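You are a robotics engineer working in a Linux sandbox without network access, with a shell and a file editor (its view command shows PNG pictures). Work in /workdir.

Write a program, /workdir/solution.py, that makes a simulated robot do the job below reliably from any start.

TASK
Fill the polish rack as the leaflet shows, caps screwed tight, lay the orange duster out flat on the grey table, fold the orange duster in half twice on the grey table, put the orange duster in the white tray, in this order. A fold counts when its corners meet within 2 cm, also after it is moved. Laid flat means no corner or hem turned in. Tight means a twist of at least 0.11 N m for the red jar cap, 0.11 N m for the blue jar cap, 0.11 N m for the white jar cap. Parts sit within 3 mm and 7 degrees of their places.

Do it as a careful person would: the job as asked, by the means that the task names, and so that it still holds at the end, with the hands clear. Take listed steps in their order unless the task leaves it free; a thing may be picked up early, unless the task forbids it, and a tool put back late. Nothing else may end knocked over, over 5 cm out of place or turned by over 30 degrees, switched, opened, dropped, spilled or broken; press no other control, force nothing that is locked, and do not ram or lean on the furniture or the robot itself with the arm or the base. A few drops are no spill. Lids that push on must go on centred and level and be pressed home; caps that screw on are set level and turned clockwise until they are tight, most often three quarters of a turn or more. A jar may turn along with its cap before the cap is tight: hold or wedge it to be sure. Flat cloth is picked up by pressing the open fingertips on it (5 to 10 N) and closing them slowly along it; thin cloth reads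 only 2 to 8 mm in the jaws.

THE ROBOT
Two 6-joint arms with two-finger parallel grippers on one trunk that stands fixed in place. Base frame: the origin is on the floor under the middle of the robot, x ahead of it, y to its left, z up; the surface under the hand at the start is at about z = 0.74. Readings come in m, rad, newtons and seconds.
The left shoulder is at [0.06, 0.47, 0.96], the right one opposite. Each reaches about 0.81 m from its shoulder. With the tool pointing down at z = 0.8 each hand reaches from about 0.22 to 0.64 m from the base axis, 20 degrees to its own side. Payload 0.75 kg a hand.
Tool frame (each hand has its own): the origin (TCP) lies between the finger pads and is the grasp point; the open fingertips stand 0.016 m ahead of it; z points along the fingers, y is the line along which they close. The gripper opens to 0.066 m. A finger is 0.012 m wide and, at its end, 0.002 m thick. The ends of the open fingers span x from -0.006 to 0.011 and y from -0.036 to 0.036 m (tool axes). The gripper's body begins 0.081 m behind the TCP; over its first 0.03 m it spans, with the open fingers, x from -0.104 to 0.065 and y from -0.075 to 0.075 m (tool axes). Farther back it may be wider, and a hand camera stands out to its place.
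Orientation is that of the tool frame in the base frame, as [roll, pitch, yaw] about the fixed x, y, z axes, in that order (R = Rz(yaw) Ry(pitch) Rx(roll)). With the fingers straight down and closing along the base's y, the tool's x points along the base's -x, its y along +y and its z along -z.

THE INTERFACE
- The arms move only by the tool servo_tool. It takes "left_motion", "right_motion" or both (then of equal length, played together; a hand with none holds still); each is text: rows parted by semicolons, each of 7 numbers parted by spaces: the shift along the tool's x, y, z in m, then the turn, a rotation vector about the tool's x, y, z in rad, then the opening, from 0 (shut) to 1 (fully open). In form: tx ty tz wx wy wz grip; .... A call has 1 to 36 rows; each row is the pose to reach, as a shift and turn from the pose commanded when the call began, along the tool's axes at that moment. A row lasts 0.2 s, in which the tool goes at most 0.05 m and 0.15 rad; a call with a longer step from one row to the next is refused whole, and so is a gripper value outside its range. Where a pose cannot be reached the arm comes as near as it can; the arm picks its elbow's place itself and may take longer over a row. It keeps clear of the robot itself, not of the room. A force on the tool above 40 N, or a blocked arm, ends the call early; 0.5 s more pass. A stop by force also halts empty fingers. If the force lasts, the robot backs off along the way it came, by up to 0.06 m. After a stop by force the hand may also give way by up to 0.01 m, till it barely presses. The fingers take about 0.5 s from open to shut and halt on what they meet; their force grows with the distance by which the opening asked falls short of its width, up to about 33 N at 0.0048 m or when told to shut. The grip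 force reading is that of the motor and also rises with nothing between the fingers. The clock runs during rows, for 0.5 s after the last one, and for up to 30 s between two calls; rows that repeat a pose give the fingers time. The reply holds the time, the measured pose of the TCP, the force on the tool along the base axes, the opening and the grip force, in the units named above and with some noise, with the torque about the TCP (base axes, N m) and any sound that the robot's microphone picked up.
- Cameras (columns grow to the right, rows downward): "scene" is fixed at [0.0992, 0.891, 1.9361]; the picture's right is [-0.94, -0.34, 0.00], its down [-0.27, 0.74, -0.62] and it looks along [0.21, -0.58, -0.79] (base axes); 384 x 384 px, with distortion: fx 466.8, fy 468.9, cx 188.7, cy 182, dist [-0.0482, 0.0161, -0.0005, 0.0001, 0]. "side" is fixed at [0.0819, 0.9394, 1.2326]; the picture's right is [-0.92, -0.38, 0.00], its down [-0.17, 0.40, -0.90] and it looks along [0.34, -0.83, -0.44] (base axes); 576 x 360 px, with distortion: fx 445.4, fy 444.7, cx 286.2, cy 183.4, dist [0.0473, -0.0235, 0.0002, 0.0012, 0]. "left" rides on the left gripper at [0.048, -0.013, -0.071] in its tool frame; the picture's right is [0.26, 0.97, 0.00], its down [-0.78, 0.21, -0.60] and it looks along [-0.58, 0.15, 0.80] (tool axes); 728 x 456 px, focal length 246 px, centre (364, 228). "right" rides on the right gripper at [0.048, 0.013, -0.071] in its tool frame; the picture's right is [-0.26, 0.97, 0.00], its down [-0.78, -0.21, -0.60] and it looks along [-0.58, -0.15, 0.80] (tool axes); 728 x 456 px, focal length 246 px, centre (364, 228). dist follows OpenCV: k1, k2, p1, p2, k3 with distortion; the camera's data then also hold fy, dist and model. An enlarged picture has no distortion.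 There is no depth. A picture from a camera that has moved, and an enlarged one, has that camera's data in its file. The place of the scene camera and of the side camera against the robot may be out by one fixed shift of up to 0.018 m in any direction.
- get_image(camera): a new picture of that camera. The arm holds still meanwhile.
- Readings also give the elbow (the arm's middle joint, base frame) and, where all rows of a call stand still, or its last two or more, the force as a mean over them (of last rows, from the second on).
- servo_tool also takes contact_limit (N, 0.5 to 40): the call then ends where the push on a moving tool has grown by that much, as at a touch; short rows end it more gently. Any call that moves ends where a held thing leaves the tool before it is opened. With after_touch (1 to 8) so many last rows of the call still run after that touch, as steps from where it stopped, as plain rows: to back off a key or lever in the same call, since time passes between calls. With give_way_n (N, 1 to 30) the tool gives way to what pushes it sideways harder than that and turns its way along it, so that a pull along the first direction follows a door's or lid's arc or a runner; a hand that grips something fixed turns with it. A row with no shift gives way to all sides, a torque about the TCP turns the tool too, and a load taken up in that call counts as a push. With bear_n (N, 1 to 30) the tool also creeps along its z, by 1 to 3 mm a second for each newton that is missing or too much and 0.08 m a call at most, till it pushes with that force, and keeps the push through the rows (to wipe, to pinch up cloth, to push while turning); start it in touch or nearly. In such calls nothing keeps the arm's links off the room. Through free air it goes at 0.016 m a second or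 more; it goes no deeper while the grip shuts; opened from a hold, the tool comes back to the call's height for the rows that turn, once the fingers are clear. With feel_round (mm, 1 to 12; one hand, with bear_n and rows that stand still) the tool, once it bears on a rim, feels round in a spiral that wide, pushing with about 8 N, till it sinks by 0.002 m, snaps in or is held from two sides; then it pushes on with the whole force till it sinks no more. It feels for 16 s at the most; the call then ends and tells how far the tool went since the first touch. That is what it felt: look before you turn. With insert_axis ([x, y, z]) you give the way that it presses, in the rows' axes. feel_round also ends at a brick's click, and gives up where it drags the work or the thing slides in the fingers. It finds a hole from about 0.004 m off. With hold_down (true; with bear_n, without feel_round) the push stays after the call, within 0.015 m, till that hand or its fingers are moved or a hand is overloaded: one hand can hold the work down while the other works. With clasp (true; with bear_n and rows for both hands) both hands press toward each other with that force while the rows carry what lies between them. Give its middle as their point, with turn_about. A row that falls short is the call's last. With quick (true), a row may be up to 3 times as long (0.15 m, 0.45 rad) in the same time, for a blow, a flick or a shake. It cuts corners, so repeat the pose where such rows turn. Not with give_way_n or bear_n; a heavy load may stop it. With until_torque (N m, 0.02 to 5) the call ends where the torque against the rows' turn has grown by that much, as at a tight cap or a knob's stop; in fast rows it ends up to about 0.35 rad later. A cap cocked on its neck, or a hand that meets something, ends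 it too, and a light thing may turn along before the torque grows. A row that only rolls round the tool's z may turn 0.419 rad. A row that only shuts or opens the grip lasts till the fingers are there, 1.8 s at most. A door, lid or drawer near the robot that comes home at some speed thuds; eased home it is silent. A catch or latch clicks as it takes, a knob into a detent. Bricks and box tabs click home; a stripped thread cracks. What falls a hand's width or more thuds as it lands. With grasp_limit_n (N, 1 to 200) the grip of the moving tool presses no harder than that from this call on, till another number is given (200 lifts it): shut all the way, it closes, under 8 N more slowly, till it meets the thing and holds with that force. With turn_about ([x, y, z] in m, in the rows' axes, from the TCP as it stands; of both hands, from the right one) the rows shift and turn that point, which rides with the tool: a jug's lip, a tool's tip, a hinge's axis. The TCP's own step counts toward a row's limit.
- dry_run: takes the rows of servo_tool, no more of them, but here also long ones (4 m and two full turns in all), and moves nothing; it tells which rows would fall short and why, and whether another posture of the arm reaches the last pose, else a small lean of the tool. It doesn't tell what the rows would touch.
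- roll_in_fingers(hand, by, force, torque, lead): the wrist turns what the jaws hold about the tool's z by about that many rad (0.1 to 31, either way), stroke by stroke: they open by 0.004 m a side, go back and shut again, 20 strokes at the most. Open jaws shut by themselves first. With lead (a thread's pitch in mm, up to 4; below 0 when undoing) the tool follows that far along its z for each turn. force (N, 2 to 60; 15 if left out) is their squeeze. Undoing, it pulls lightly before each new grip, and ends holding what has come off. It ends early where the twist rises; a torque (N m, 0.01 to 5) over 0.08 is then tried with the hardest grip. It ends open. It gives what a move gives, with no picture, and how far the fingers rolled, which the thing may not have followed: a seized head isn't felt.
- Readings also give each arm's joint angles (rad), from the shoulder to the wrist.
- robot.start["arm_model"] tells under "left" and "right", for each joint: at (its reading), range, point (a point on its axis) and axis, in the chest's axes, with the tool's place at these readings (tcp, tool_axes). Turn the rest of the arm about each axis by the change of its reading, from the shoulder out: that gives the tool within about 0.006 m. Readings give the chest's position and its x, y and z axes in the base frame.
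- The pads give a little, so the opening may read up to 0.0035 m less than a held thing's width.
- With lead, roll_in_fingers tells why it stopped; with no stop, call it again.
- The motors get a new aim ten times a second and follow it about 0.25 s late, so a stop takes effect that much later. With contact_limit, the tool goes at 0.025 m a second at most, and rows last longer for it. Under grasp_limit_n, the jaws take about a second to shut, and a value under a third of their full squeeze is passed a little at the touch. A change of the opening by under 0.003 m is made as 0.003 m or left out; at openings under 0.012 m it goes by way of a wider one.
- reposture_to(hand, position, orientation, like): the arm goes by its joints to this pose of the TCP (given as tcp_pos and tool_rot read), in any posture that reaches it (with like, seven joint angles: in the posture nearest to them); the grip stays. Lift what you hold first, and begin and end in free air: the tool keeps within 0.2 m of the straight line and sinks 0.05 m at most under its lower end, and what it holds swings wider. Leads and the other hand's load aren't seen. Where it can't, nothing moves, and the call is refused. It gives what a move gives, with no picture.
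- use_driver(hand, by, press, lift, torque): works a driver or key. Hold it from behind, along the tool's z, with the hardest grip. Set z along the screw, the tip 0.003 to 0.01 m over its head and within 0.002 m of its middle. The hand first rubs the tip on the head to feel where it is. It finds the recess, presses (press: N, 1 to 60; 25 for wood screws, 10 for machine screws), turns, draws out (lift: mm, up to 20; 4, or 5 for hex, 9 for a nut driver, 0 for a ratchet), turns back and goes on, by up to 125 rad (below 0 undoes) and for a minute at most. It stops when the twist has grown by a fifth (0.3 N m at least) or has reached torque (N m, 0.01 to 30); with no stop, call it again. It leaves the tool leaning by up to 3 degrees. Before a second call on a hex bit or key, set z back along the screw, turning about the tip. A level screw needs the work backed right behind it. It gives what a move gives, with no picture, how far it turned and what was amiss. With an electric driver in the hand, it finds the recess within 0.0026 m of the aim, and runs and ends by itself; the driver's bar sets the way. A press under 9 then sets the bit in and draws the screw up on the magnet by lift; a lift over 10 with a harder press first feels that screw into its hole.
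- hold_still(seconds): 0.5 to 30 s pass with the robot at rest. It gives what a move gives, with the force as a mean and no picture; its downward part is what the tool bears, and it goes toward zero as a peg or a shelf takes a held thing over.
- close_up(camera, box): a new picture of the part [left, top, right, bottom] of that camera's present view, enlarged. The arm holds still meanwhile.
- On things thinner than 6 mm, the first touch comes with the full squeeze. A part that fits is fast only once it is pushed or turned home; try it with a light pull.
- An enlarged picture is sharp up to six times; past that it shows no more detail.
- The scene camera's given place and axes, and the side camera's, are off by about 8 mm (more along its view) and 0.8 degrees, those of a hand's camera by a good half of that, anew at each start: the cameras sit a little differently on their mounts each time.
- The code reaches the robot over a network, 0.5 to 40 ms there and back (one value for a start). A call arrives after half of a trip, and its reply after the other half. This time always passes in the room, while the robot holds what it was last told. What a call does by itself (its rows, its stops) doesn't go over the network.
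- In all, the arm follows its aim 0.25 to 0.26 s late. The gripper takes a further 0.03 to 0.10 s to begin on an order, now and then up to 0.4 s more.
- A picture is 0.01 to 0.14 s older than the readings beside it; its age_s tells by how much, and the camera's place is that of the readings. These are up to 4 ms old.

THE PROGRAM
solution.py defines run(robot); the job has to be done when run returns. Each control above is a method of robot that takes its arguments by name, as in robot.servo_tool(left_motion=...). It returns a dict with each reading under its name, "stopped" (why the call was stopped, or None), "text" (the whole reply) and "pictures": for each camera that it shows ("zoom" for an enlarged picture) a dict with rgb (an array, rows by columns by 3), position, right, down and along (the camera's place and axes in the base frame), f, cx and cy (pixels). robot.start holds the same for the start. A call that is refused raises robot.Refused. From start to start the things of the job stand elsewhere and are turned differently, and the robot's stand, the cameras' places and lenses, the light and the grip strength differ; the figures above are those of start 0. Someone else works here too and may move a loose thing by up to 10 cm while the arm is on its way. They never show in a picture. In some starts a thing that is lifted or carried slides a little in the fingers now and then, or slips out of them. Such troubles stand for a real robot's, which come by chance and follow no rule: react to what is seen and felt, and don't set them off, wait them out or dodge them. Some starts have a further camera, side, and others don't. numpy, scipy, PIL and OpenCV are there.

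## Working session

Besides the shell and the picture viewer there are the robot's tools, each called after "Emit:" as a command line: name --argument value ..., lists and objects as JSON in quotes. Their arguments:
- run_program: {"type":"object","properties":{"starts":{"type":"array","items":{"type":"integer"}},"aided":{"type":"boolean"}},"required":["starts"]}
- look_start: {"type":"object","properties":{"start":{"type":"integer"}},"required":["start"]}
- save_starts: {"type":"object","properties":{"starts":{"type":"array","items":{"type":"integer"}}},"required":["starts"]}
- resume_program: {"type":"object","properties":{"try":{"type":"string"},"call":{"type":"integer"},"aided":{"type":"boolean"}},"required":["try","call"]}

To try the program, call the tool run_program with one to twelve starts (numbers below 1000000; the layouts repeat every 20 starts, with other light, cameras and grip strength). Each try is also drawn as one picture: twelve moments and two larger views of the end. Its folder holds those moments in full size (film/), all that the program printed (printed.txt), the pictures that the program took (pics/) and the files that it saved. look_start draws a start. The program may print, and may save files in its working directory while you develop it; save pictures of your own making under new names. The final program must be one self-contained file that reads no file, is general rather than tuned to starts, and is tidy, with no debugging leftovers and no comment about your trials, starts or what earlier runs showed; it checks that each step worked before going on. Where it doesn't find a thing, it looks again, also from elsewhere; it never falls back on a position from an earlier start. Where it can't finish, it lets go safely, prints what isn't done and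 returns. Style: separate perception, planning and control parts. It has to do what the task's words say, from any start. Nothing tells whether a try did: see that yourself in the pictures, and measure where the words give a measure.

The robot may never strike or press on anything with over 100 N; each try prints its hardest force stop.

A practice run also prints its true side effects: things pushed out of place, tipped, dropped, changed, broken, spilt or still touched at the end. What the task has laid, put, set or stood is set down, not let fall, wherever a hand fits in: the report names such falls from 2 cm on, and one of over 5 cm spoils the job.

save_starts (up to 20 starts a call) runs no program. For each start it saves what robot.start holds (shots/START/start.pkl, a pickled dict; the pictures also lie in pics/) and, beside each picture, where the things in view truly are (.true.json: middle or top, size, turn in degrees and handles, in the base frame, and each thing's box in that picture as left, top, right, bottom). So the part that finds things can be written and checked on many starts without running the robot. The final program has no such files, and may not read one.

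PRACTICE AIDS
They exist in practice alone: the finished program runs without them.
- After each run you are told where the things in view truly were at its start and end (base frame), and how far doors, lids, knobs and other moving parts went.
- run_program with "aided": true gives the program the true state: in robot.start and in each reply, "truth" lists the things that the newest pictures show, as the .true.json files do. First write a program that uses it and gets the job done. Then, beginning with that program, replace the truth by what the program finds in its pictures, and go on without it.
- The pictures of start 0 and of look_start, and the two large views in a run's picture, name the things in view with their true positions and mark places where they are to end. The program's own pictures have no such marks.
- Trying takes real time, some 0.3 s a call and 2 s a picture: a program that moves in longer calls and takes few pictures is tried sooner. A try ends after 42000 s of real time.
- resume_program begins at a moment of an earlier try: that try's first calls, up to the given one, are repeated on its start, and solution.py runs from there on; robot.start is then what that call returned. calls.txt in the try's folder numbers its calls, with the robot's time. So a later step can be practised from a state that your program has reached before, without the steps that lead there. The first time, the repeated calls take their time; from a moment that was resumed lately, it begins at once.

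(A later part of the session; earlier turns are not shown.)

```bash
cd /workdir && ls && wc -l src/*.py
```

```text
build.py
dev
exp
o.sh
pics
runs
shots
solution.py
src
start0
view
   125 src/a_geometry.py
   266 src/b_control.py
   293 src/c_views.py
    71 src/d_rack.py
   157 src/e_parts.py
    39 src/f_table.py
   110 src/g_cloth.py
    75 src/h_plan.py
   123 src/i_grips.py
   101 src/i_hands.py
    82 src/j_job.py
   271 src/k_rack_job.py
   263 src/l_cloth_job.py
  1976 total
```

```bash
cd /workdir && cat src/f_table.py src/l_cloth_job.py
```

```text
# ======================================================================================
# Perception: the dish, the tray and the free part of the table
# ======================================================================================

def tray_pattern(name, size, radius, insets, turns, likeness):
    bend = [radius * heading(angle) for angle in np.linspace(0, 2 * np.pi, 16, endpoint=False) + np.pi / 16]
    rims = [np.array([point + np.sign(point) * [size[0] / 2 - radius - inset, size[1] / 2 - radius - inset, 0] + size[2] * Z
                      for point in bend]) for inset in insets]
    return Pattern(name, size, Shape([], rims, 0.003), along_outline(rectangle(0, 0, *size), sum(size[:2]) / 3)[0], turns, likeness)


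DISH = tray_pattern("dish", (0.21, 0.24, 0.03), 0.018, [0], 2, lambda red, green, blue: np.clip(4 * (blue - red) / (blue + red), 0, 1))
TRAY = tray_pattern("tray", (0.215, 0.215, 0.025), 0.008, [0, 0.004], 4,
                    lambda red, green, blue: np.clip(6 * (np.minimum(red, blue) - 1), -0.5, 1))


def find_tray(view, pattern, place, reach):
    """The pose of the dish or the tray within reach of a place, or None."""
    floor = np.vstack([along_outline(pattern.box(-inset)[:4], 0.01)[0] for inset in (0.02, 0.035, 0.05)]) + 0.004 * Z
    for guess in pattern.guesses(view, at_height(place, TABLE), reach):
        fit = fit_shape([view], pattern.shape, guess, (0.008, 0.005, 0.003), (0.03, 0.03, 1e-4, 1e-4, 1e-4, 0.2))
        points = apply(fit.frame, floor)
        colours, white = view.colours(points[view.sees(points)]), view.white()
        colours = colours[orangeness(colours, white) < 0] / white + 0.03
        if fit.visible > 0.6 and fit.matched > 0.2 and len(colours) > 30 and np.median(pattern.likeness(*colours.T)) > 0.4:
            return fit.frame
    return None


def bare_run(view, start, direction):
    """How far bare table stretches from a point, as the median over some lines side by side; None if out of sight."""
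    steps = np.arange(0, 0.45, 0.002)
    lines = start + steps[:, None] * direction + np.linspace(-0.04, 0.04, 9)[:, None, None] * np.cross(Z, direction)
    seen = view.sees(lines)
    ends = np.argmin(seen & np.all(np.abs(view.tints(lines)) < [0.12, 0.12, 0.45], axis=-1), axis=1)
    sure = seen[np.arange(len(ends)), np.minimum(ends + 3, len(steps) - 1)] & (ends > 0)
    return np.median(steps[ends[sure]]) if sure.sum() > 3 else None


ROOM = 0.36
DISH_FLOOR = TABLE + 0.004


class DusterWork:
    """Lays the duster out flat between the mat and the dish, folds it twice and puts it in the tray."""

    def __init__(self, bench):
        self.bench, self.body = bench, bench.body
        self.left, self.right = self.arms = bench.body.arms
        self.dish_home = self.front = None

    def boxes(self):
        placed = [(self.bench.rack, (*RACK_SIZE[:2], 0.07)), (self.bench.dish, DISH.size), (self.bench.tray, TRAY.size)]
        return [box for box in placed if box[0] is not None]

    def zone(self):
        return along_outline(rectangle(self.front[0] + SIDE / 2, self.front[1], 0.32, 0.3, TABLE), 0.05)[0]

    def free_corner(self):
        """Where the table's near edge meets the line of the mat's right edge."""
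        for side, aside in itertools.product((None, X, -Y), (0.23, 0.3)):
            start = at_height(self.bench.rack[:3, 3], TABLE) - [0.13, aside - 0.04, 0]
            view = self.bench.view_of(self.left, start + rectangle(-0.06, 0.02, 0.24, 0.2, 0), side)
            runs = [bare_run(view, start, direction) for direction in (-X, Y)]
            if None not in runs and 0.05 < runs[0] < 0.3 and runs[1] < aside - 0.04:
                return start + [-runs[0], runs[1], 0]
        raise Setback("the free part of the table was not found")

    def slide_dish(self, y):
        """Hooks the open fingers behind the dish's rim and draws it sideways, stopping short of the tray."""
        for _ in range(3):
            shift = y - self.bench.dish[1, 3]
            rim = along_outline(DISH.box()[:4], 0.01)[0] + 0.01 * Z
            while abs(shift) > 0.012 and clearance(apply(self.bench.dish, rim) + shift * Y, [(self.bench.tray, TRAY.size)]) < 0.004:
                shift -= 0.004 * np.sign(shift)
            if abs(shift) < 0.015:
                return
            way = self.bench.dish[:3, 1] * np.sign(self.bench.dish[1, 1] * shift)
            tip = self.bench.dish[:3, 3] + (DISH.size[1] / 2 - 0.022) * way + 0.016 * Z
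            hook = cheapest({self.right: pinch_stances(self.right, tip, np.cross(Z, way), 0, 0, [])})[0][self.right]
            self.body.move({self.right: shifted(hook, 0.06 * Z)}, grip=0.8)
            self.body.move({self.right: hook}, speed=0.06)
            self.glide({self.right: [(tip + 0.011 * way + shift * Y, yaw_of(hook), lean_of(hook))]}, speed=0.05)
            self.withdraw({self.right: -0.3 * way})
            self.bench.dish = self.bench.locate(DISH, self.bench.dish[:3, 3] + shift * Y)

    def make_room(self):
        """Finds the place for the duster, and slides the dish aside if that is too narrow."""
        corner = self.free_corner()
        self.bench.dish = self.dish_home = self.bench.locate(DISH, self.bench.dish[:3, 3])
        self.bench.tray = self.bench.locate(TRAY, corner + [0.39, -0.52, 0])
        gap = corner[1] - apply(self.bench.dish, DISH.box())[:, 1].max()
        if gap < ROOM - 0.02:
            self.slide_dish(self.bench.dish[1, 3] + gap - ROOM)
        dish_side = apply(self.bench.dish, DISH.box())[:, 1].max()
        play = max(0, corner[1] - dish_side - ROOM) / 2
        middle = (corner[1] + dish_side) / 2
        self.front = np.array([corner[0] + 0.035, np.clip(0, middle - play, middle + play), TABLE])

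    def survey(self, points=None, z=TABLE + THICKNESS):
        """The duster's outline, from views of both hands, until all of it has been seen."""
        points, views = self.zone() if points is None else points, []
        for arm in [self.right, self.left] * 3:
            if norm((np.mean(points, axis=0) - arm.shoulder)[:2]) < 0.78:
                views.append(self.bench.view_of(arm, points))
            spread = Spread(views, z) if views else None
            if spread is None or spread.area < 0.1 * SIDE ** 2:
                points = along_outline(rectangle(self.front[0] + 0.2, 0.25 * arm.sense, 0.4, 0.5, TABLE), 0.06)[0]
            elif len(views) > 1 and not len(spread.unseen):
                return spread
            else:
                points = np.vstack([spread.unseen[::3], spread.outline[::100 if len(spread.unseen) else 20]])
        if spread.area < 0.1 * SIDE ** 2:
            raise Setback("the duster was not found")
        return spread

    def glide(self, ways, **options):
        """Takes the fingertips through waypoints, each a point with a yaw and the lean that is wished there."""
        paths = {arm: [] for arm in ways}
        for waypoints in zip(*ways.values()):
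            options_now = {arm: stances(arm, *waypoint, self.boxes(), 60 if len(ways) > 1 else 1)
                           for arm, waypoint in zip(ways, waypoints)}
            for arm, frame in cheapest(options_now)[0].items():
                paths[arm].append(frame)
        if self.body.follow(paths, **options):
            raise Setback("a move with the duster was cut short")

    def withdraw(self, aways):
        """Takes the hands up and a little to the side."""
        self.glide({arm: [(tip_of(arm.tool) + step, yaw_of(arm.tool), lean_of(arm.tool))
                          for step in (0.015 * away + 0.02 * Z, 0.025 * away + 0.08 * Z)] for arm, away in aways.items()}, speed=0.12)

    def hover(self, goals, height=0.06, opening=FULL_OPENING):
        others = {arm: parking(arm) for arm in self.arms if arm not in goals}
        self.body.move({arm: shifted(frame, height * Z) for arm, frame in goals.items()} | others, grip=opening / FULL_OPENING)

    def pinch(self, goals, width, depth, thickest):
        """Presses the open fingertips down and closes them slowly along the cloth."""
        goals = {arm: shifted(frame, (TABLE - apply(frame, [[0, y, FINGERTIP] for y in (-width / 2, width / 2)])[:, 2].min()) * Z)
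                 for arm, frame in goals.items()}
        self.body.move({arm: shifted(frame, 0.03 * Z) for arm, frame in goals.items()}, speed=0.1, grip=width / FULL_OPENING)
        self.body.move({arm: shifted(frame, 0.012 * Z) for arm, frame in goals.items()}, speed=0.08)
        self.body.move({arm: shifted(frame, -depth * Z) for arm, frame in goals.items()}, speed=0.05, rest=1, pressing=True)
        closing = [[0, 0, 0, 0, 0, 0, gap / FULL_OPENING] for gap in [*np.arange(width - 0.008, 0.012, -0.008), 0, 0]]
        if self.body.servo({arm: closing for arm in goals}, grasp_limit_n=FULL_FORCE)["stopped"]:
            self.body.set_grip(list(goals), 0)
        self.check_hold(goals, thickest)

    def check_hold(self, arms, thickest=0.03):
        for arm in arms:
            if not 0.0012 < arm.opening < thickest:
                raise Setback(f"the {arm.side} hand has no good hold of the duster")

    def let_go(self):
        """Lowers what the hands hold onto the table, opens them and lifts them clear."""
        holding = [arm for arm in self.arms if arm.grip == 0 and arm.opening > 0.0012 and tip_of(arm.tool)[2] > TABLE + 0.05]
        if holding:
            self.glide({arm: [(at_height(tip_of(arm.tool), TABLE + 0.045), yaw_of(arm.tool), UPRIGHT)] for arm in holding}, speed=0.1)
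        self.body.set_grip(self.arms, 0.045)
        low = [arm for arm in self.arms if tip_of(arm.tool)[2] < TABLE + 0.08]
        if low:
            self.withdraw({arm: UPRIGHT for arm in low})

    def draw_out(self, arm):
        """Lifts the duster by the hand that holds it, and lays it down in a line that runs away from the robot."""
        yaw = yaw_of(arm.tool)
        self.glide({arm: [(at_height(tip_of(arm.tool), TABLE + height), yaw, UPRIGHT) for height in (0.2, 0.38)]})
        self.check_hold([arm])
        self.glide({arm: [(self.front + [0.01, 0, 0.38], yaw, UPRIGHT)]}, rest=2)
        self.glide({arm: [(self.front + [0.01 + x, 0, z], yaw, UPRIGHT)
                          for x, z in ((0, 0.3), (0.05, 0.22), (0.11, 0.14), (0.18, 0.07), (0.24, 0.04))]}, speed=0.15)
        self.body.set_grip([arm], 0.035)
        self.withdraw({arm: UPRIGHT})

    def take_from(self, box, attempt):
        """Takes the duster out of the dish or the tray, if it lies there; later attempts reach deeper, nearer its middle."""
        heap = Spread([self.bench.view_of(self.right, apply(box, DISH.box(0.04)))], TABLE + 0.03)
        if heap.area < 0.05 * SIDE ** 2 or np.abs(apply(inv(box), heap.centre)[:2]).max() > 0.11:
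            return False
        outward = heap.outline[np.argmax(norm(heap.outline - heap.centre))] - heap.centre
        local = np.clip(apply(inv(box), heap.centre + 0.4 * 0.6 ** attempt * outward), -0.062, 0.062)
        tip = at_height(apply(box, local), TABLE + max(0.008, 0.018 - 0.005 * attempt))
        goals = cheapest({self.right: pinch_stances(self.right, tip, np.cross(outward, Z), 0.8, 0, self.boxes())})[0]
        self.hover(goals, 0.09, 0.05)
        self.body.move(goals, speed=0.06)
        self.body.set_grip([self.right], 0, 4, grasp_limit_n=FULL_FORCE)
        self.check_hold(goals)
        self.draw_out(self.right)
        return True

    def take_by_one_hand(self, spread):
        """Pinches the likeliest corner in reach, or else the duster's middle, and draws the duster out from there."""
        indices, likeness = spread.tips()
        handles = [spread.handle(index, True) for index in indices[np.argsort(-likeness)][:3]] + [(at_height(spread.centre, TABLE), Y, 1.5)]
        for handle in handles:
            arm = min(self.arms, key=lambda arm: norm(arm.shoulder - handle[0]))
            try:
                goals = cheapest({arm: pinch_stances(arm, *handle, PINCH_WIDTH, self.boxes(), 0, (0, 0.15, -0.12))})[0]
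            except Setback:
                continue
            self.hover(goals)
            self.pinch(goals, PINCH_WIDTH, 0.005, 0.04)
            return self.draw_out(arm)
        raise Setback("the duster lies out of reach")

    def lay_by_hem(self, goals, length, offset):
        """Lifts the duster by a hem in both hands, lets it hang out, and draws it onto the table toward the robot."""
        self.hover(goals)
        self.pinch(goals, PINCH_WIDTH, 0.005, 0.014)
        tips, yaws = {arm: tip_of(arm.tool) for arm in goals}, {arm: yaw_of(arm.tool) for arm in goals}
        span, middle = tips[self.left] - tips[self.right], sum(tips.values()) / 2
        turn, height = wrap(np.pi / 2 - bearing(span)), 0.29 if abs(offset) < 0.01 else 0.33

        def waypoint(arm, centre, share=1.0):
            gap = norm(span) + min(1, 3 * share) * max(0, length - norm(span))
            toward = arm.sense * heading(bearing(span) + share * turn)
            return centre - gap / 2 * toward, yaws[arm] + share * turn, 4 * max(0, 0.21 - gap) * toward

        end = self.front + [0.015, offset, 0.02]
        top = at_height(end + 0.29 * X, TABLE + height)
        lift = [(middle + (top - middle) * [share ** 2, share ** 2, np.sin(share * np.pi / 2)], share) for share in np.arange(1, 6) / 5]
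        self.glide({arm: [waypoint(arm, *step) for step in lift] for arm in goals}, speed=0.15, rest=3)
        self.check_hold(goals)
        draw = [top + (end - top) * [share, share, min(1, share / 0.9)] for share in np.arange(1, 11) / 10]
        self.glide({arm: [waypoint(arm, centre) for centre in draw] for arm in goals}, speed=0.12)
        self.body.set_grip(self.arms, 0.04)
        self.withdraw({arm: -X for arm in goals})

    def lies_ready(self, spread):
        """Whether the duster lies flat, square to the robot and on its place."""
        far_left, far_right, near_left, near_right = spread.corners()
        return (spread.is_rectangle(SIDE, SIDE, 0.011) and abs(bearing(far_left + far_right - near_left - near_right)) < 0.3
                and np.all(np.abs((near_left + near_right) / 2 - self.front)[:2] < 0.03))

    def spread_out(self):
        """Takes the duster from where it is and lays it out again and again, until it is flat."""
        boxes, takes = [self.bench.dish], 0
        for attempt in range(20):
            try:
                if boxes and self.take_from(boxes[0], takes):
                    takes = 0
                boxes = []
                spread = self.survey()
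                if self.lies_ready(spread):
                    return spread
                boxes = [box for box in (self.bench.dish, self.bench.tray) if np.abs(apply(inv(box), spread.centre)[:2]).max() < 0.1]
                plan = not boxes and attempt % 5 < 4 and plan_hem_pinch(self.arms, spread, self.boxes())
                if plan:
                    self.lay_by_hem(*plan)
                elif not boxes:
                    self.take_by_one_hand(spread)
            except Setback as setback:
                print(f"Trying again, as {setback}.")
                takes += bool(boxes)
                self.let_go()
        raise Setback("the duster would not lie flat")

    def corner_in_view(self, arm, point, within):
        return Spread([self.body.look(arm, [point], 0.06)]).corner_near(point, within)

    def fold_once(self, spread, stagger=0.0):
        """Takes the far corners to the near ones, and lays them `stagger` to the left of these."""
        corners = spread.corners()
        centre, sources, targets = corners.mean(axis=0), dict(zip(self.arms, corners[:2])), dict(zip(self.arms, corners[2:]))
        inward = {arm: unit(centre - sources[arm]) for arm in self.arms}
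        goals = cheapest({arm: pinch_stances(arm, at_height(sources[arm] + 0.034 * inward[arm], TABLE), inward[arm], 0.3, 0.044,
                                             self.boxes(), -arm.sense * np.pi / 2) for arm in self.arms})[0]
        self.hover(goals)
        for arm in goals:
            corner = self.corner_in_view(arm, sources[arm], 0.025)
            if corner is None:
                raise Setback("a corner of the duster is not where it was")
            goals[arm] = shifted(goals[arm], corner - sources[arm])
        self.pinch(goals, 0.044, 0.005, 0.006)
        holds = {arm: (tip_of(arm.tool), yaw_of(arm.tool)) for arm in goals}

        def arc(shares):
            leftward = unit(targets[self.left] - targets[self.right])
            away, ways = np.cross(leftward, Z), {}
            for arm, (tip, yaw) in holds.items():
                end = at_height(targets[arm] + 0.018 * away + (stagger + 0.008 * arm.sense) * leftward, TABLE + 0.014)
                turn = 2 * wrap(bearing(leftward) - yaw, np.pi)
                ways[arm] = [(tip + share * (end - tip) + 0.085 * np.sin(np.pi * share ** 0.75) * Z, yaw + np.clip(1.25 * share - 0.15, 0, 1) * turn,
                              0.4 * share * unit(away + arm.sense * leftward)) for share in shares]
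            return ways

        unseen = list(goals)
        for shares in ([0.05, 0.15, 0.3, 0.45, 0.6], [0.72], [0.82, 0.92]):
            for arm in list(unseen) if shares[0] > 0.6 else []:
                corner = self.corner_in_view(arm, targets[arm] + 0.01 * X, 0.04)
                if corner is not None:
                    targets[arm] = corner
                    unseen.remove(arm)
            self.glide(arc(shares), speed=0.12)
            self.check_hold(goals)
        self.glide(arc([1]), speed=0.06)
        self.body.move({arm: shifted(arm.tool, 0.004 * Z) for arm in goals}, speed=0.02, grip=0.04 / FULL_OPENING, rest=2)
        self.withdraw({arm: unit(targets[arm] - centre) for arm in goals})
        return self.survey(along_outline(rectangle(*((centre + sum(targets.values()) / 2) / 2)[:2], 0.18, 0.3, TABLE), 0.05)[0],
                           TABLE + 2 * THICKNESS)
```

```bash
cd /workdir && cat src/a_geometry.py src/b_control.py
```

```text
"""Fill the polish rack, then spread, fold and put away the duster.

The file has five parts: geometry, control, perception, planning and the job itself.
Lengths are in metres and angles in radians. Poses are 4 x 4 matrices in the base frame.
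"""
import copy
import itertools
from dataclasses import dataclass

import cv2
import numpy as np
from scipy.optimize import least_squares
from scipy.spatial.transform import Rotation

# ======================================================================================
# Geometry
# ======================================================================================

X, Y, Z = np.eye(3)
TABLE = 0.74
MAT = TABLE + 0.006
FINGERTIP = 0.016
FULL_OPENING = 0.066


class Setback(Exception):
    """A step did not work out."""


def rot(vector):
    return cv2.Rodrigues(np.asarray(vector, float))[0]


def rotvec(matrix):
    return Rotation.from_matrix(matrix).as_rotvec()


def pose(rotation=np.eye(3), position=(0, 0, 0)):
    frame = np.eye(4)
    frame[:3, :3], frame[:3, 3] = rotation, position
    return frame


def nudge(twist):
    """The pose given by three shifts and a rotation vector."""
    return pose(rot(twist[3:6]), twist[:3])


def inv(frame):
    return pose(frame[:3, :3].T, -frame[:3, :3].T @ frame[:3, 3])


def apply(frame, points):
    return np.asarray(points, float) @ frame[:3, :3].T + frame[:3, 3]


def shifted(frame, shift):
    return pose(frame[:3, :3], frame[:3, 3] + shift)


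def norm(vectors):
    return np.linalg.norm(vectors, axis=-1)


def unit(vectors):
    return vectors / np.maximum(norm(vectors), 1e-12)[..., None]


def wrap(angle, period=2 * np.pi):
    return (angle + period / 2) % period - period / 2


def angle_between(a, b):
    return np.arccos(np.clip(unit(a) @ unit(b), -1, 1))


def turning(a, b):
    """The least rotation that takes the direction a to the direction b."""
    return rot(unit(np.cross(a, b)) * angle_between(a, b))


def bearing(vector):
    return np.arctan2(vector[1], vector[0])


def heading(angle):
    return np.array([np.cos(angle), np.sin(angle), 0.0])


def at_height(point, z):
    return np.array([point[0], point[1], z])


def downward(yaw=0.0, lean=0.0, toward=None):
    """Fingers down and turned by yaw, then leaned so that they point to the bearing `toward`."""
    toward = yaw if toward is None else toward
    return rot(lean * heading(toward - np.pi / 2)) @ rot(yaw * Z) @ np.diag([-1.0, 1.0, -1.0])


def rectangle(x, y, length, width, z):
    return np.array([[x + a * length / 2, y + b * width / 2, z] for a, b in ((-1, -1), (1, -1), (1, 1), (-1, 1))])


def ring(radius, z):
    return np.array([radius * heading(angle) + z * Z for angle in np.linspace(0, 2 * np.pi, 40, endpoint=False)])


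def rounded_box(length, width, height, radius):
    """Points on a box with rounded edges that stands on the origin."""
    octant = unit(np.array(list(itertools.product(range(3), repeat=3))[1:], float))
    corner = np.array([length, width, height]) / 2 - radius + radius * octant
    return np.vstack([corner * signs for signs in itertools.product((-1, 1), repeat=3)]) + height / 2 * Z


def along_outline(corners, spacing):
    """Evenly spread points on a closed polygon, and the polygon's direction at each."""
    sides = np.roll(corners, -1, axis=0) - corners
    ends = np.cumsum(norm(sides))
    count = max(4, round(ends[-1] / spacing))
    way = (np.arange(count) + 0.5) * ends[-1] / count
    side = np.searchsorted(ends, way)
    directions = unit(sides[side])
    return corners[side] + sides[side] - directions * (ends[side] - way)[:, None], directions


# ======================================================================================
# Control
# ======================================================================================

JOINTS = [0, 1, 3, 4, 5, 6]
FRICTION = np.array([2.0, 15.0, 6.5, 1.5, 3.0, 2.0]) / 1000
ROW_SECONDS = 0.2
MOST_ROWS = 27


class Arm:
    """One arm's kinematics, its calibration and its latest readings."""

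    def __init__(self, side, start):
        model = start["arm_model"][side]
        points = np.array(model["point"])[JOINTS] + start["chest position"]
        self.side = side
        self.sense = np.sign(model["axis"][0][2])
        self.shoulder = points[1]
        self.upper = norm(points[2] - points[1])
        self.fore = norm(points[4] - points[2])
        self.hand = norm(np.add(model["tcp"], start["chest position"]) - points[4])
        self.crook = angle_between(points[2] - points[1], Z) * np.sign(points[2][0] - points[1][0]) - model["at"][1]
        self.low, self.high = np.array(model["range"])[JOINTS].T + [[0.04], [-0.04]]
        self.low[2], self.low[4] = self.crook + 0.3, 0.15
        self.errors = np.zeros(15)
        self.lag, self.friction, self.reversals = np.zeros(6), FRICTION, np.zeros(6)
        self.read(start)
        self.grip = min(1.0, self.opening / FULL_OPENING)
        self.mount = inv(self.reported) @ camera_pose(start["pictures"][side])

    def read(self, reply):
        turn = Rotation.from_euler("xyz", reply[self.side + "_tool_rot"]).as_matrix()
        self.reported = pose(turn, reply[self.side + "_tcp_pos"])
        self.joints = self.inverse(self.reported)
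        self.opening = reply[self.side + "_opening"]
        self.force = np.array(reply[self.side + "_ft_force"])
        self.twist = reply[self.side + "_moment"][2]

    def forward(self, q):
        waist = rot(self.sense * q[0] * Z)
        elbow = self.shoulder + waist @ rot((q[1] + self.crook) * Y) @ Z * self.upper
        forearm = waist @ rot((q[1] + q[2]) * Y)
        tool = forearm @ rot(self.sense * q[3] * Z) @ rot(q[4] * Y) @ rot(self.sense * q[5] * Z)
        return pose(tool, elbow + forearm[:, 2] * self.fore + tool[:, 2] * self.hand)

    def inverse(self, frame):
        wrist = frame[:3, 3] - self.hand * frame[:3, 2] - self.shoulder
        cosine = (wrist @ wrist - self.upper ** 2 - self.fore ** 2) / (2 * self.upper * self.fore)
        bend = np.arccos(np.clip(cosine, -1, 1))
        rise = angle_between(wrist, Z) - np.arctan2(self.fore * np.sin(bend), self.upper + self.fore * np.cos(bend))
        rest = (rot(bearing(wrist) * Z) @ rot((rise + bend) * Y)).T @ frame[:3, :3]
        return np.array([self.sense * bearing(wrist), rise - self.crook, bend + self.crook,
                         self.sense * bearing(rest[:, 2]), angle_between(rest[:, 2], Z),
                         self.sense * np.arctan2(rest[2, 1], -rest[2, 0])])

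    def true_tool(self, joints, errors):
        """The errors are six joint offsets, a shift of the whole arm and a twist of the camera's mount."""
        return shifted(self.forward(joints + errors[:6]), errors[6:9])

    def true_mount(self, errors):
        return nudge(errors[9:]) @ self.mount

    @property
    def tool(self):
        return self.true_tool(self.joints, self.errors)

    def solve(self, frame):
        """The joint readings at which the tool truly has this pose."""
        return self.inverse(shifted(frame, -self.errors[6:9])) - self.errors[:6]

    def reaches(self, frame, margin=0.05):
        joints = self.solve(frame)
        return bool(np.all(joints > self.low + margin) and np.all(joints < self.high - margin)
                    and abs(joints[3]) < 1.7)

    def bearing_to(self, point):
        return bearing(np.asarray(point)[:2] - self.shoulder[:2])

    def route(self, frames, count):
        """Joint readings for `count` even steps along straight lines through the frames."""
        frames = [self.tool, *frames]
        rolls = [self.solve(frame)[5] for frame in frames]
        route = []
        for progress in np.linspace(0, len(frames) - 1, count + 1)[1:]:
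            k = min(int(progress), len(frames) - 2)
            a, b, share = frames[k], frames[k + 1], progress - k
            turn = rot(rotvec(turning(a[:3, 2], b[:3, 2])) * share) @ a[:3, :3]
            joints = self.solve(pose(turn, a[:3, 3] + share * (b[:3, 3] - a[:3, 3])))
            joints[5] = rolls[k] + share * (rolls[k + 1] - rolls[k])
            route.append(np.clip(joints, self.low, self.high))
        return np.array(route)

    def rows_for_one_call(self, route):
        turns = [norm(rotvec(self.reported[:3, :3].T @ self.forward(joints)[:3, :3])) for joints in route[:MOST_ROWS]]
        return max(1, int(np.sum(np.maximum.accumulate(turns) < 2.0)))

    def lead(self, route):
        """How far each command has to run ahead of the route to overcome the joints' friction."""
        resting = np.abs(route - self.joints).max(axis=0) < 0.0003
        lag, leads = np.where(resting, np.clip(self.lag, -self.friction / 2, self.friction / 2), self.lag), []
        for step in np.diff(np.vstack([self.joints, route]), axis=0):
            lag = np.clip(lag + step * self.friction / 0.0008, -self.friction, self.friction)
            leads.append(lag)
        return np.array(leads)

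    def note_arrival(self, start, former_lag, goal, lead):
        """Corrects the lag after a free move, and learns the friction from short moves in which a joint turned back."""
        short = np.abs(goal - start).max() < 0.12
        if short:
            turned_back = former_lag * lead < -0.3 * self.friction ** 2
            self.reversals = self.reversals + turned_back
            gain = turned_back * np.maximum(0.15, 1 / (1.5 + self.reversals))
            overshoot = (self.joints - goal) * np.sign(lead)
            self.friction = np.clip(self.friction - gain * overshoot, 0.001, 2 * FRICTION + 0.003)
        expected = np.clip(np.where(np.abs(self.joints - start) > 0.003, np.sign(lead), self.lag), -self.friction, self.friction)
        self.lag = expected + 0.25 * short * (self.lag - expected)

    def aimed(self, point, target, way):
        """The pose that has a point of the tool at the target, after a shift along the way and a swing across it.

        The swing is left to the wrist, which has less friction than the shoulder and the elbow.
        """
        joints = self.solve(shifted(self.tool, (target - apply(self.tool, point)) @ way * way))
        bend = joints[2] - self.joints[2]
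        if abs(bend) < 0.014:
            joints += bend * np.array([0, 0.5, -1, 0, 0.5, 0])
        return self.swung(self.true_tool(joints, self.errors), point, target)

    def swung(self, frame, point, target):
        """A pose turned about the wrist so that a point of the tool lies in line with the target."""
        here, wrist = apply(frame, [point, -self.hand * Z])
        swing = turning(here - wrist, target - wrist)
        return pose(swing, wrist - swing @ wrist) @ frame


class Body:
    """Both arms: turns poses into the robot's calls and keeps the readings up to date."""

    def __init__(self, robot):
        self.robot = robot
        self.left, self.right = self.arms = [Arm(side, robot.start) for side in ("left", "right")]

    def call(self, control, **arguments):
        try:
            reply = getattr(self.robot, control)(**arguments)
        except self.robot.Refused as refusal:
            raise Setback(f"{control} was refused: {refusal}") from refusal
        if "left_tcp_pos" in reply:
            for arm in self.arms:
                arm.read(reply)
        return reply

    def servo(self, rows, **options):
        """Plays rows of seven numbers, given for each arm; steps that are too long are halved."""
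        tables = np.array([[[0, 0, 0, 0, 0, 0, arm.grip], *table] for arm, table in rows.items()])
        while True:
            steps = np.diff(tables, axis=1)
            long = np.flatnonzero(np.any((norm(steps[..., :3]) > 0.049) | (norm(steps[..., 3:6]) > 0.147), axis=0))
            if not len(long):
                break
            tables = np.insert(tables, long + 1, tables[:, long] + steps[:, long] / 2, axis=1)
        motions = {arm.side + "_motion": "; ".join(" ".join(f"{value:.5f}" for value in row) for row in table[1:])
                   for arm, table in zip(rows, tables)}
        aims = [arm.inverse(arm.forward(arm.joints + arm.lag) @ nudge(table[-1])) for arm, table in zip(rows, tables)]
        reply = self.call("servo_tool", **motions, **options)
        for arm, table, aim in zip(rows, tables, aims):
            arm.grip, arm.lag = table[-1, 6], np.zeros(6) if reply["stopped"] else wrap(aim - arm.joints)
        return reply

    def play(self, routes, grip=None, rest=0, pressing=False, **options):
        """Follows joint routes; returns why the robot stopped early, if it did."""
        while len(next(iter(routes.values()))):
            count = min(arm.rows_for_one_call(route) for arm, route in routes.items())
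            rows, moves = {}, {}
            for arm, route in routes.items():
                leads = arm.lead(route[:count])
                origin = inv(arm.forward(arm.joints + arm.lag))
                steps = [origin @ arm.forward(joints) for joints in route[:count] + leads]
                steps += steps[-1:] * (rest if count == len(route) else 0)
                rows[arm] = [[*step[:3, 3], *rotvec(step[:3, :3]), arm.grip if grip is None else grip] for step in steps]
                moves[arm] = arm.joints, arm.lag, route[count - 1], leads[-1]
            stopped = self.servo(rows, **options)["stopped"]
            if stopped:
                return stopped
            for arm in [] if pressing else routes:
                arm.note_arrival(*moves[arm])
            routes = {arm: route[count:] for arm, route in routes.items()}
        return None

    def follow(self, paths, speed=0.19, turn_rate=0.6, **options):
        """Takes each arm through its list of poses, all arms in step."""
        count = 1
        for arm, frames in paths.items():
            if not all(arm.reaches(frame, margin=-0.02) for frame in frames):
                raise Setback(f"the {arm.side} hand cannot reach {np.round(frames[-1][:3, 3], 3)}")
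            tools = [arm.forward(joints) for joints in [arm.joints, *arm.route(frames, 6 * len(frames))]]
            for a, b in zip(tools, tools[1:]):
                seconds = max(norm(b[:3, 3] - a[:3, 3]) / speed, norm(rotvec(a[:3, :3].T @ b[:3, :3])) / turn_rate)
                count = max(count, int(np.ceil(6 * seconds / ROW_SECONDS)))
        count *= len(frames)
        return self.play({arm: arm.route(frames, count) for arm, frames in paths.items()}, **options)

    def move(self, goals, **options):
        return self.follow({arm: [frame] for arm, frame in goals.items()}, **options)

    def line_up(self, arm, point, target, way, within=0.0008):
        """Brings a point of the tool onto the line that runs along the way through the target."""
        for _ in range(4):
            miss = target - apply(arm.tool, point)
            across = miss - miss @ way * way
            if norm(across) < within:
                return
            self.move({arm: arm.aimed(point, target - miss + across, way)}, rest=1)

    def creep(self, arm, point, target, way, gaps):
        """Takes a point of the tool along the way to a target, pausing at the gaps; returns how far it fell short."""
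        for gap in gaps:
            if (target - apply(arm.tool, point)) @ way > gap + 0.001:
                self.move({arm: arm.aimed(point, target - gap * way, way)}, speed=0.03, rest=1)
            if (target - apply(arm.tool, point)) @ way > gap + 0.007:
                break
        return (target - apply(arm.tool, point)) @ way

    def stir_down(self, arm, point, target):
        """Lowers a point of the tool to a target in small circles, so that it does not stick on a chamfer."""
        start, goal = arm.joints, arm.solve(arm.aimed(point, target, -Z))
        route = []
        for k, share in enumerate(np.linspace(0, 1, MOST_ROWS - 1)[1:]):
            frame = arm.true_tool(start + share * (goal - start), arm.errors)
            offset = 0.0018 * heading(0.4 * np.pi * k) * (share < 1)
            route.append(arm.solve(arm.swung(frame, point, apply(frame, point) + offset)))
        self.play({arm: np.array(route)}, rest=1, pressing=True)
        return (apply(arm.tool, point) - target)[2]

    def warm_up(self, arm):
        """Moves to and fro a little, from which the arm learns its joints' friction."""
        for shift in [[0.006, 0.008, 0.012], [-0.006, -0.008, -0.012]] * 3:
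            self.move({arm: shifted(arm.tool, shift)}, speed=0.03, rest=1)

    def feel_in(self, arm):
        """Presses straight down and feels round until the held thing sinks into the hole under it."""
        axis = [float(value) for value in -arm.reported[2, :3]]
        self.servo({arm: [[0, 0, 0, 0, 0, 0, arm.grip]] * 3}, bear_n=6, feel_round=3, insert_axis=axis)
        arm.lag = np.zeros(6)

    def roll(self, arm, angle, lead=0.0, pace=0.14, **options):
        """Rolls the tool clockwise, advancing by `lead` for each radian; returns whether the robot stopped it."""
        angles = np.linspace(0, angle, int(abs(angle) / pace) + 2)[1:]
        return bool(self.servo({arm: [[0, 0, lead * turn, 0, 0, turn, arm.grip] for turn in angles]}, **options)["stopped"])

    def set_grip(self, arms, opening, rows=2, **options):
        """Moves only the fingers, to an opening in metres."""
        grip = float(np.clip(opening / FULL_OPENING, 0, 1))
        return self.servo({arm: [[0, 0, 0, 0, 0, 0, grip]] * rows for arm in arms}, **options)

    def look(self, arm, points=None, margin=0.02):
        """A picture from the hand's camera, enlarged round the points if any are given."""
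        if points is None:
            picture = self.call("get_image", camera=arm.side)["pictures"][arm.side]
        else:
            box = zoom_box(arm.tool @ arm.true_mount(arm.errors), points, margin)
            picture = self.call("close_up", camera=arm.side, box=box)["pictures"]["zoom"]
        return View(picture, arm)
```

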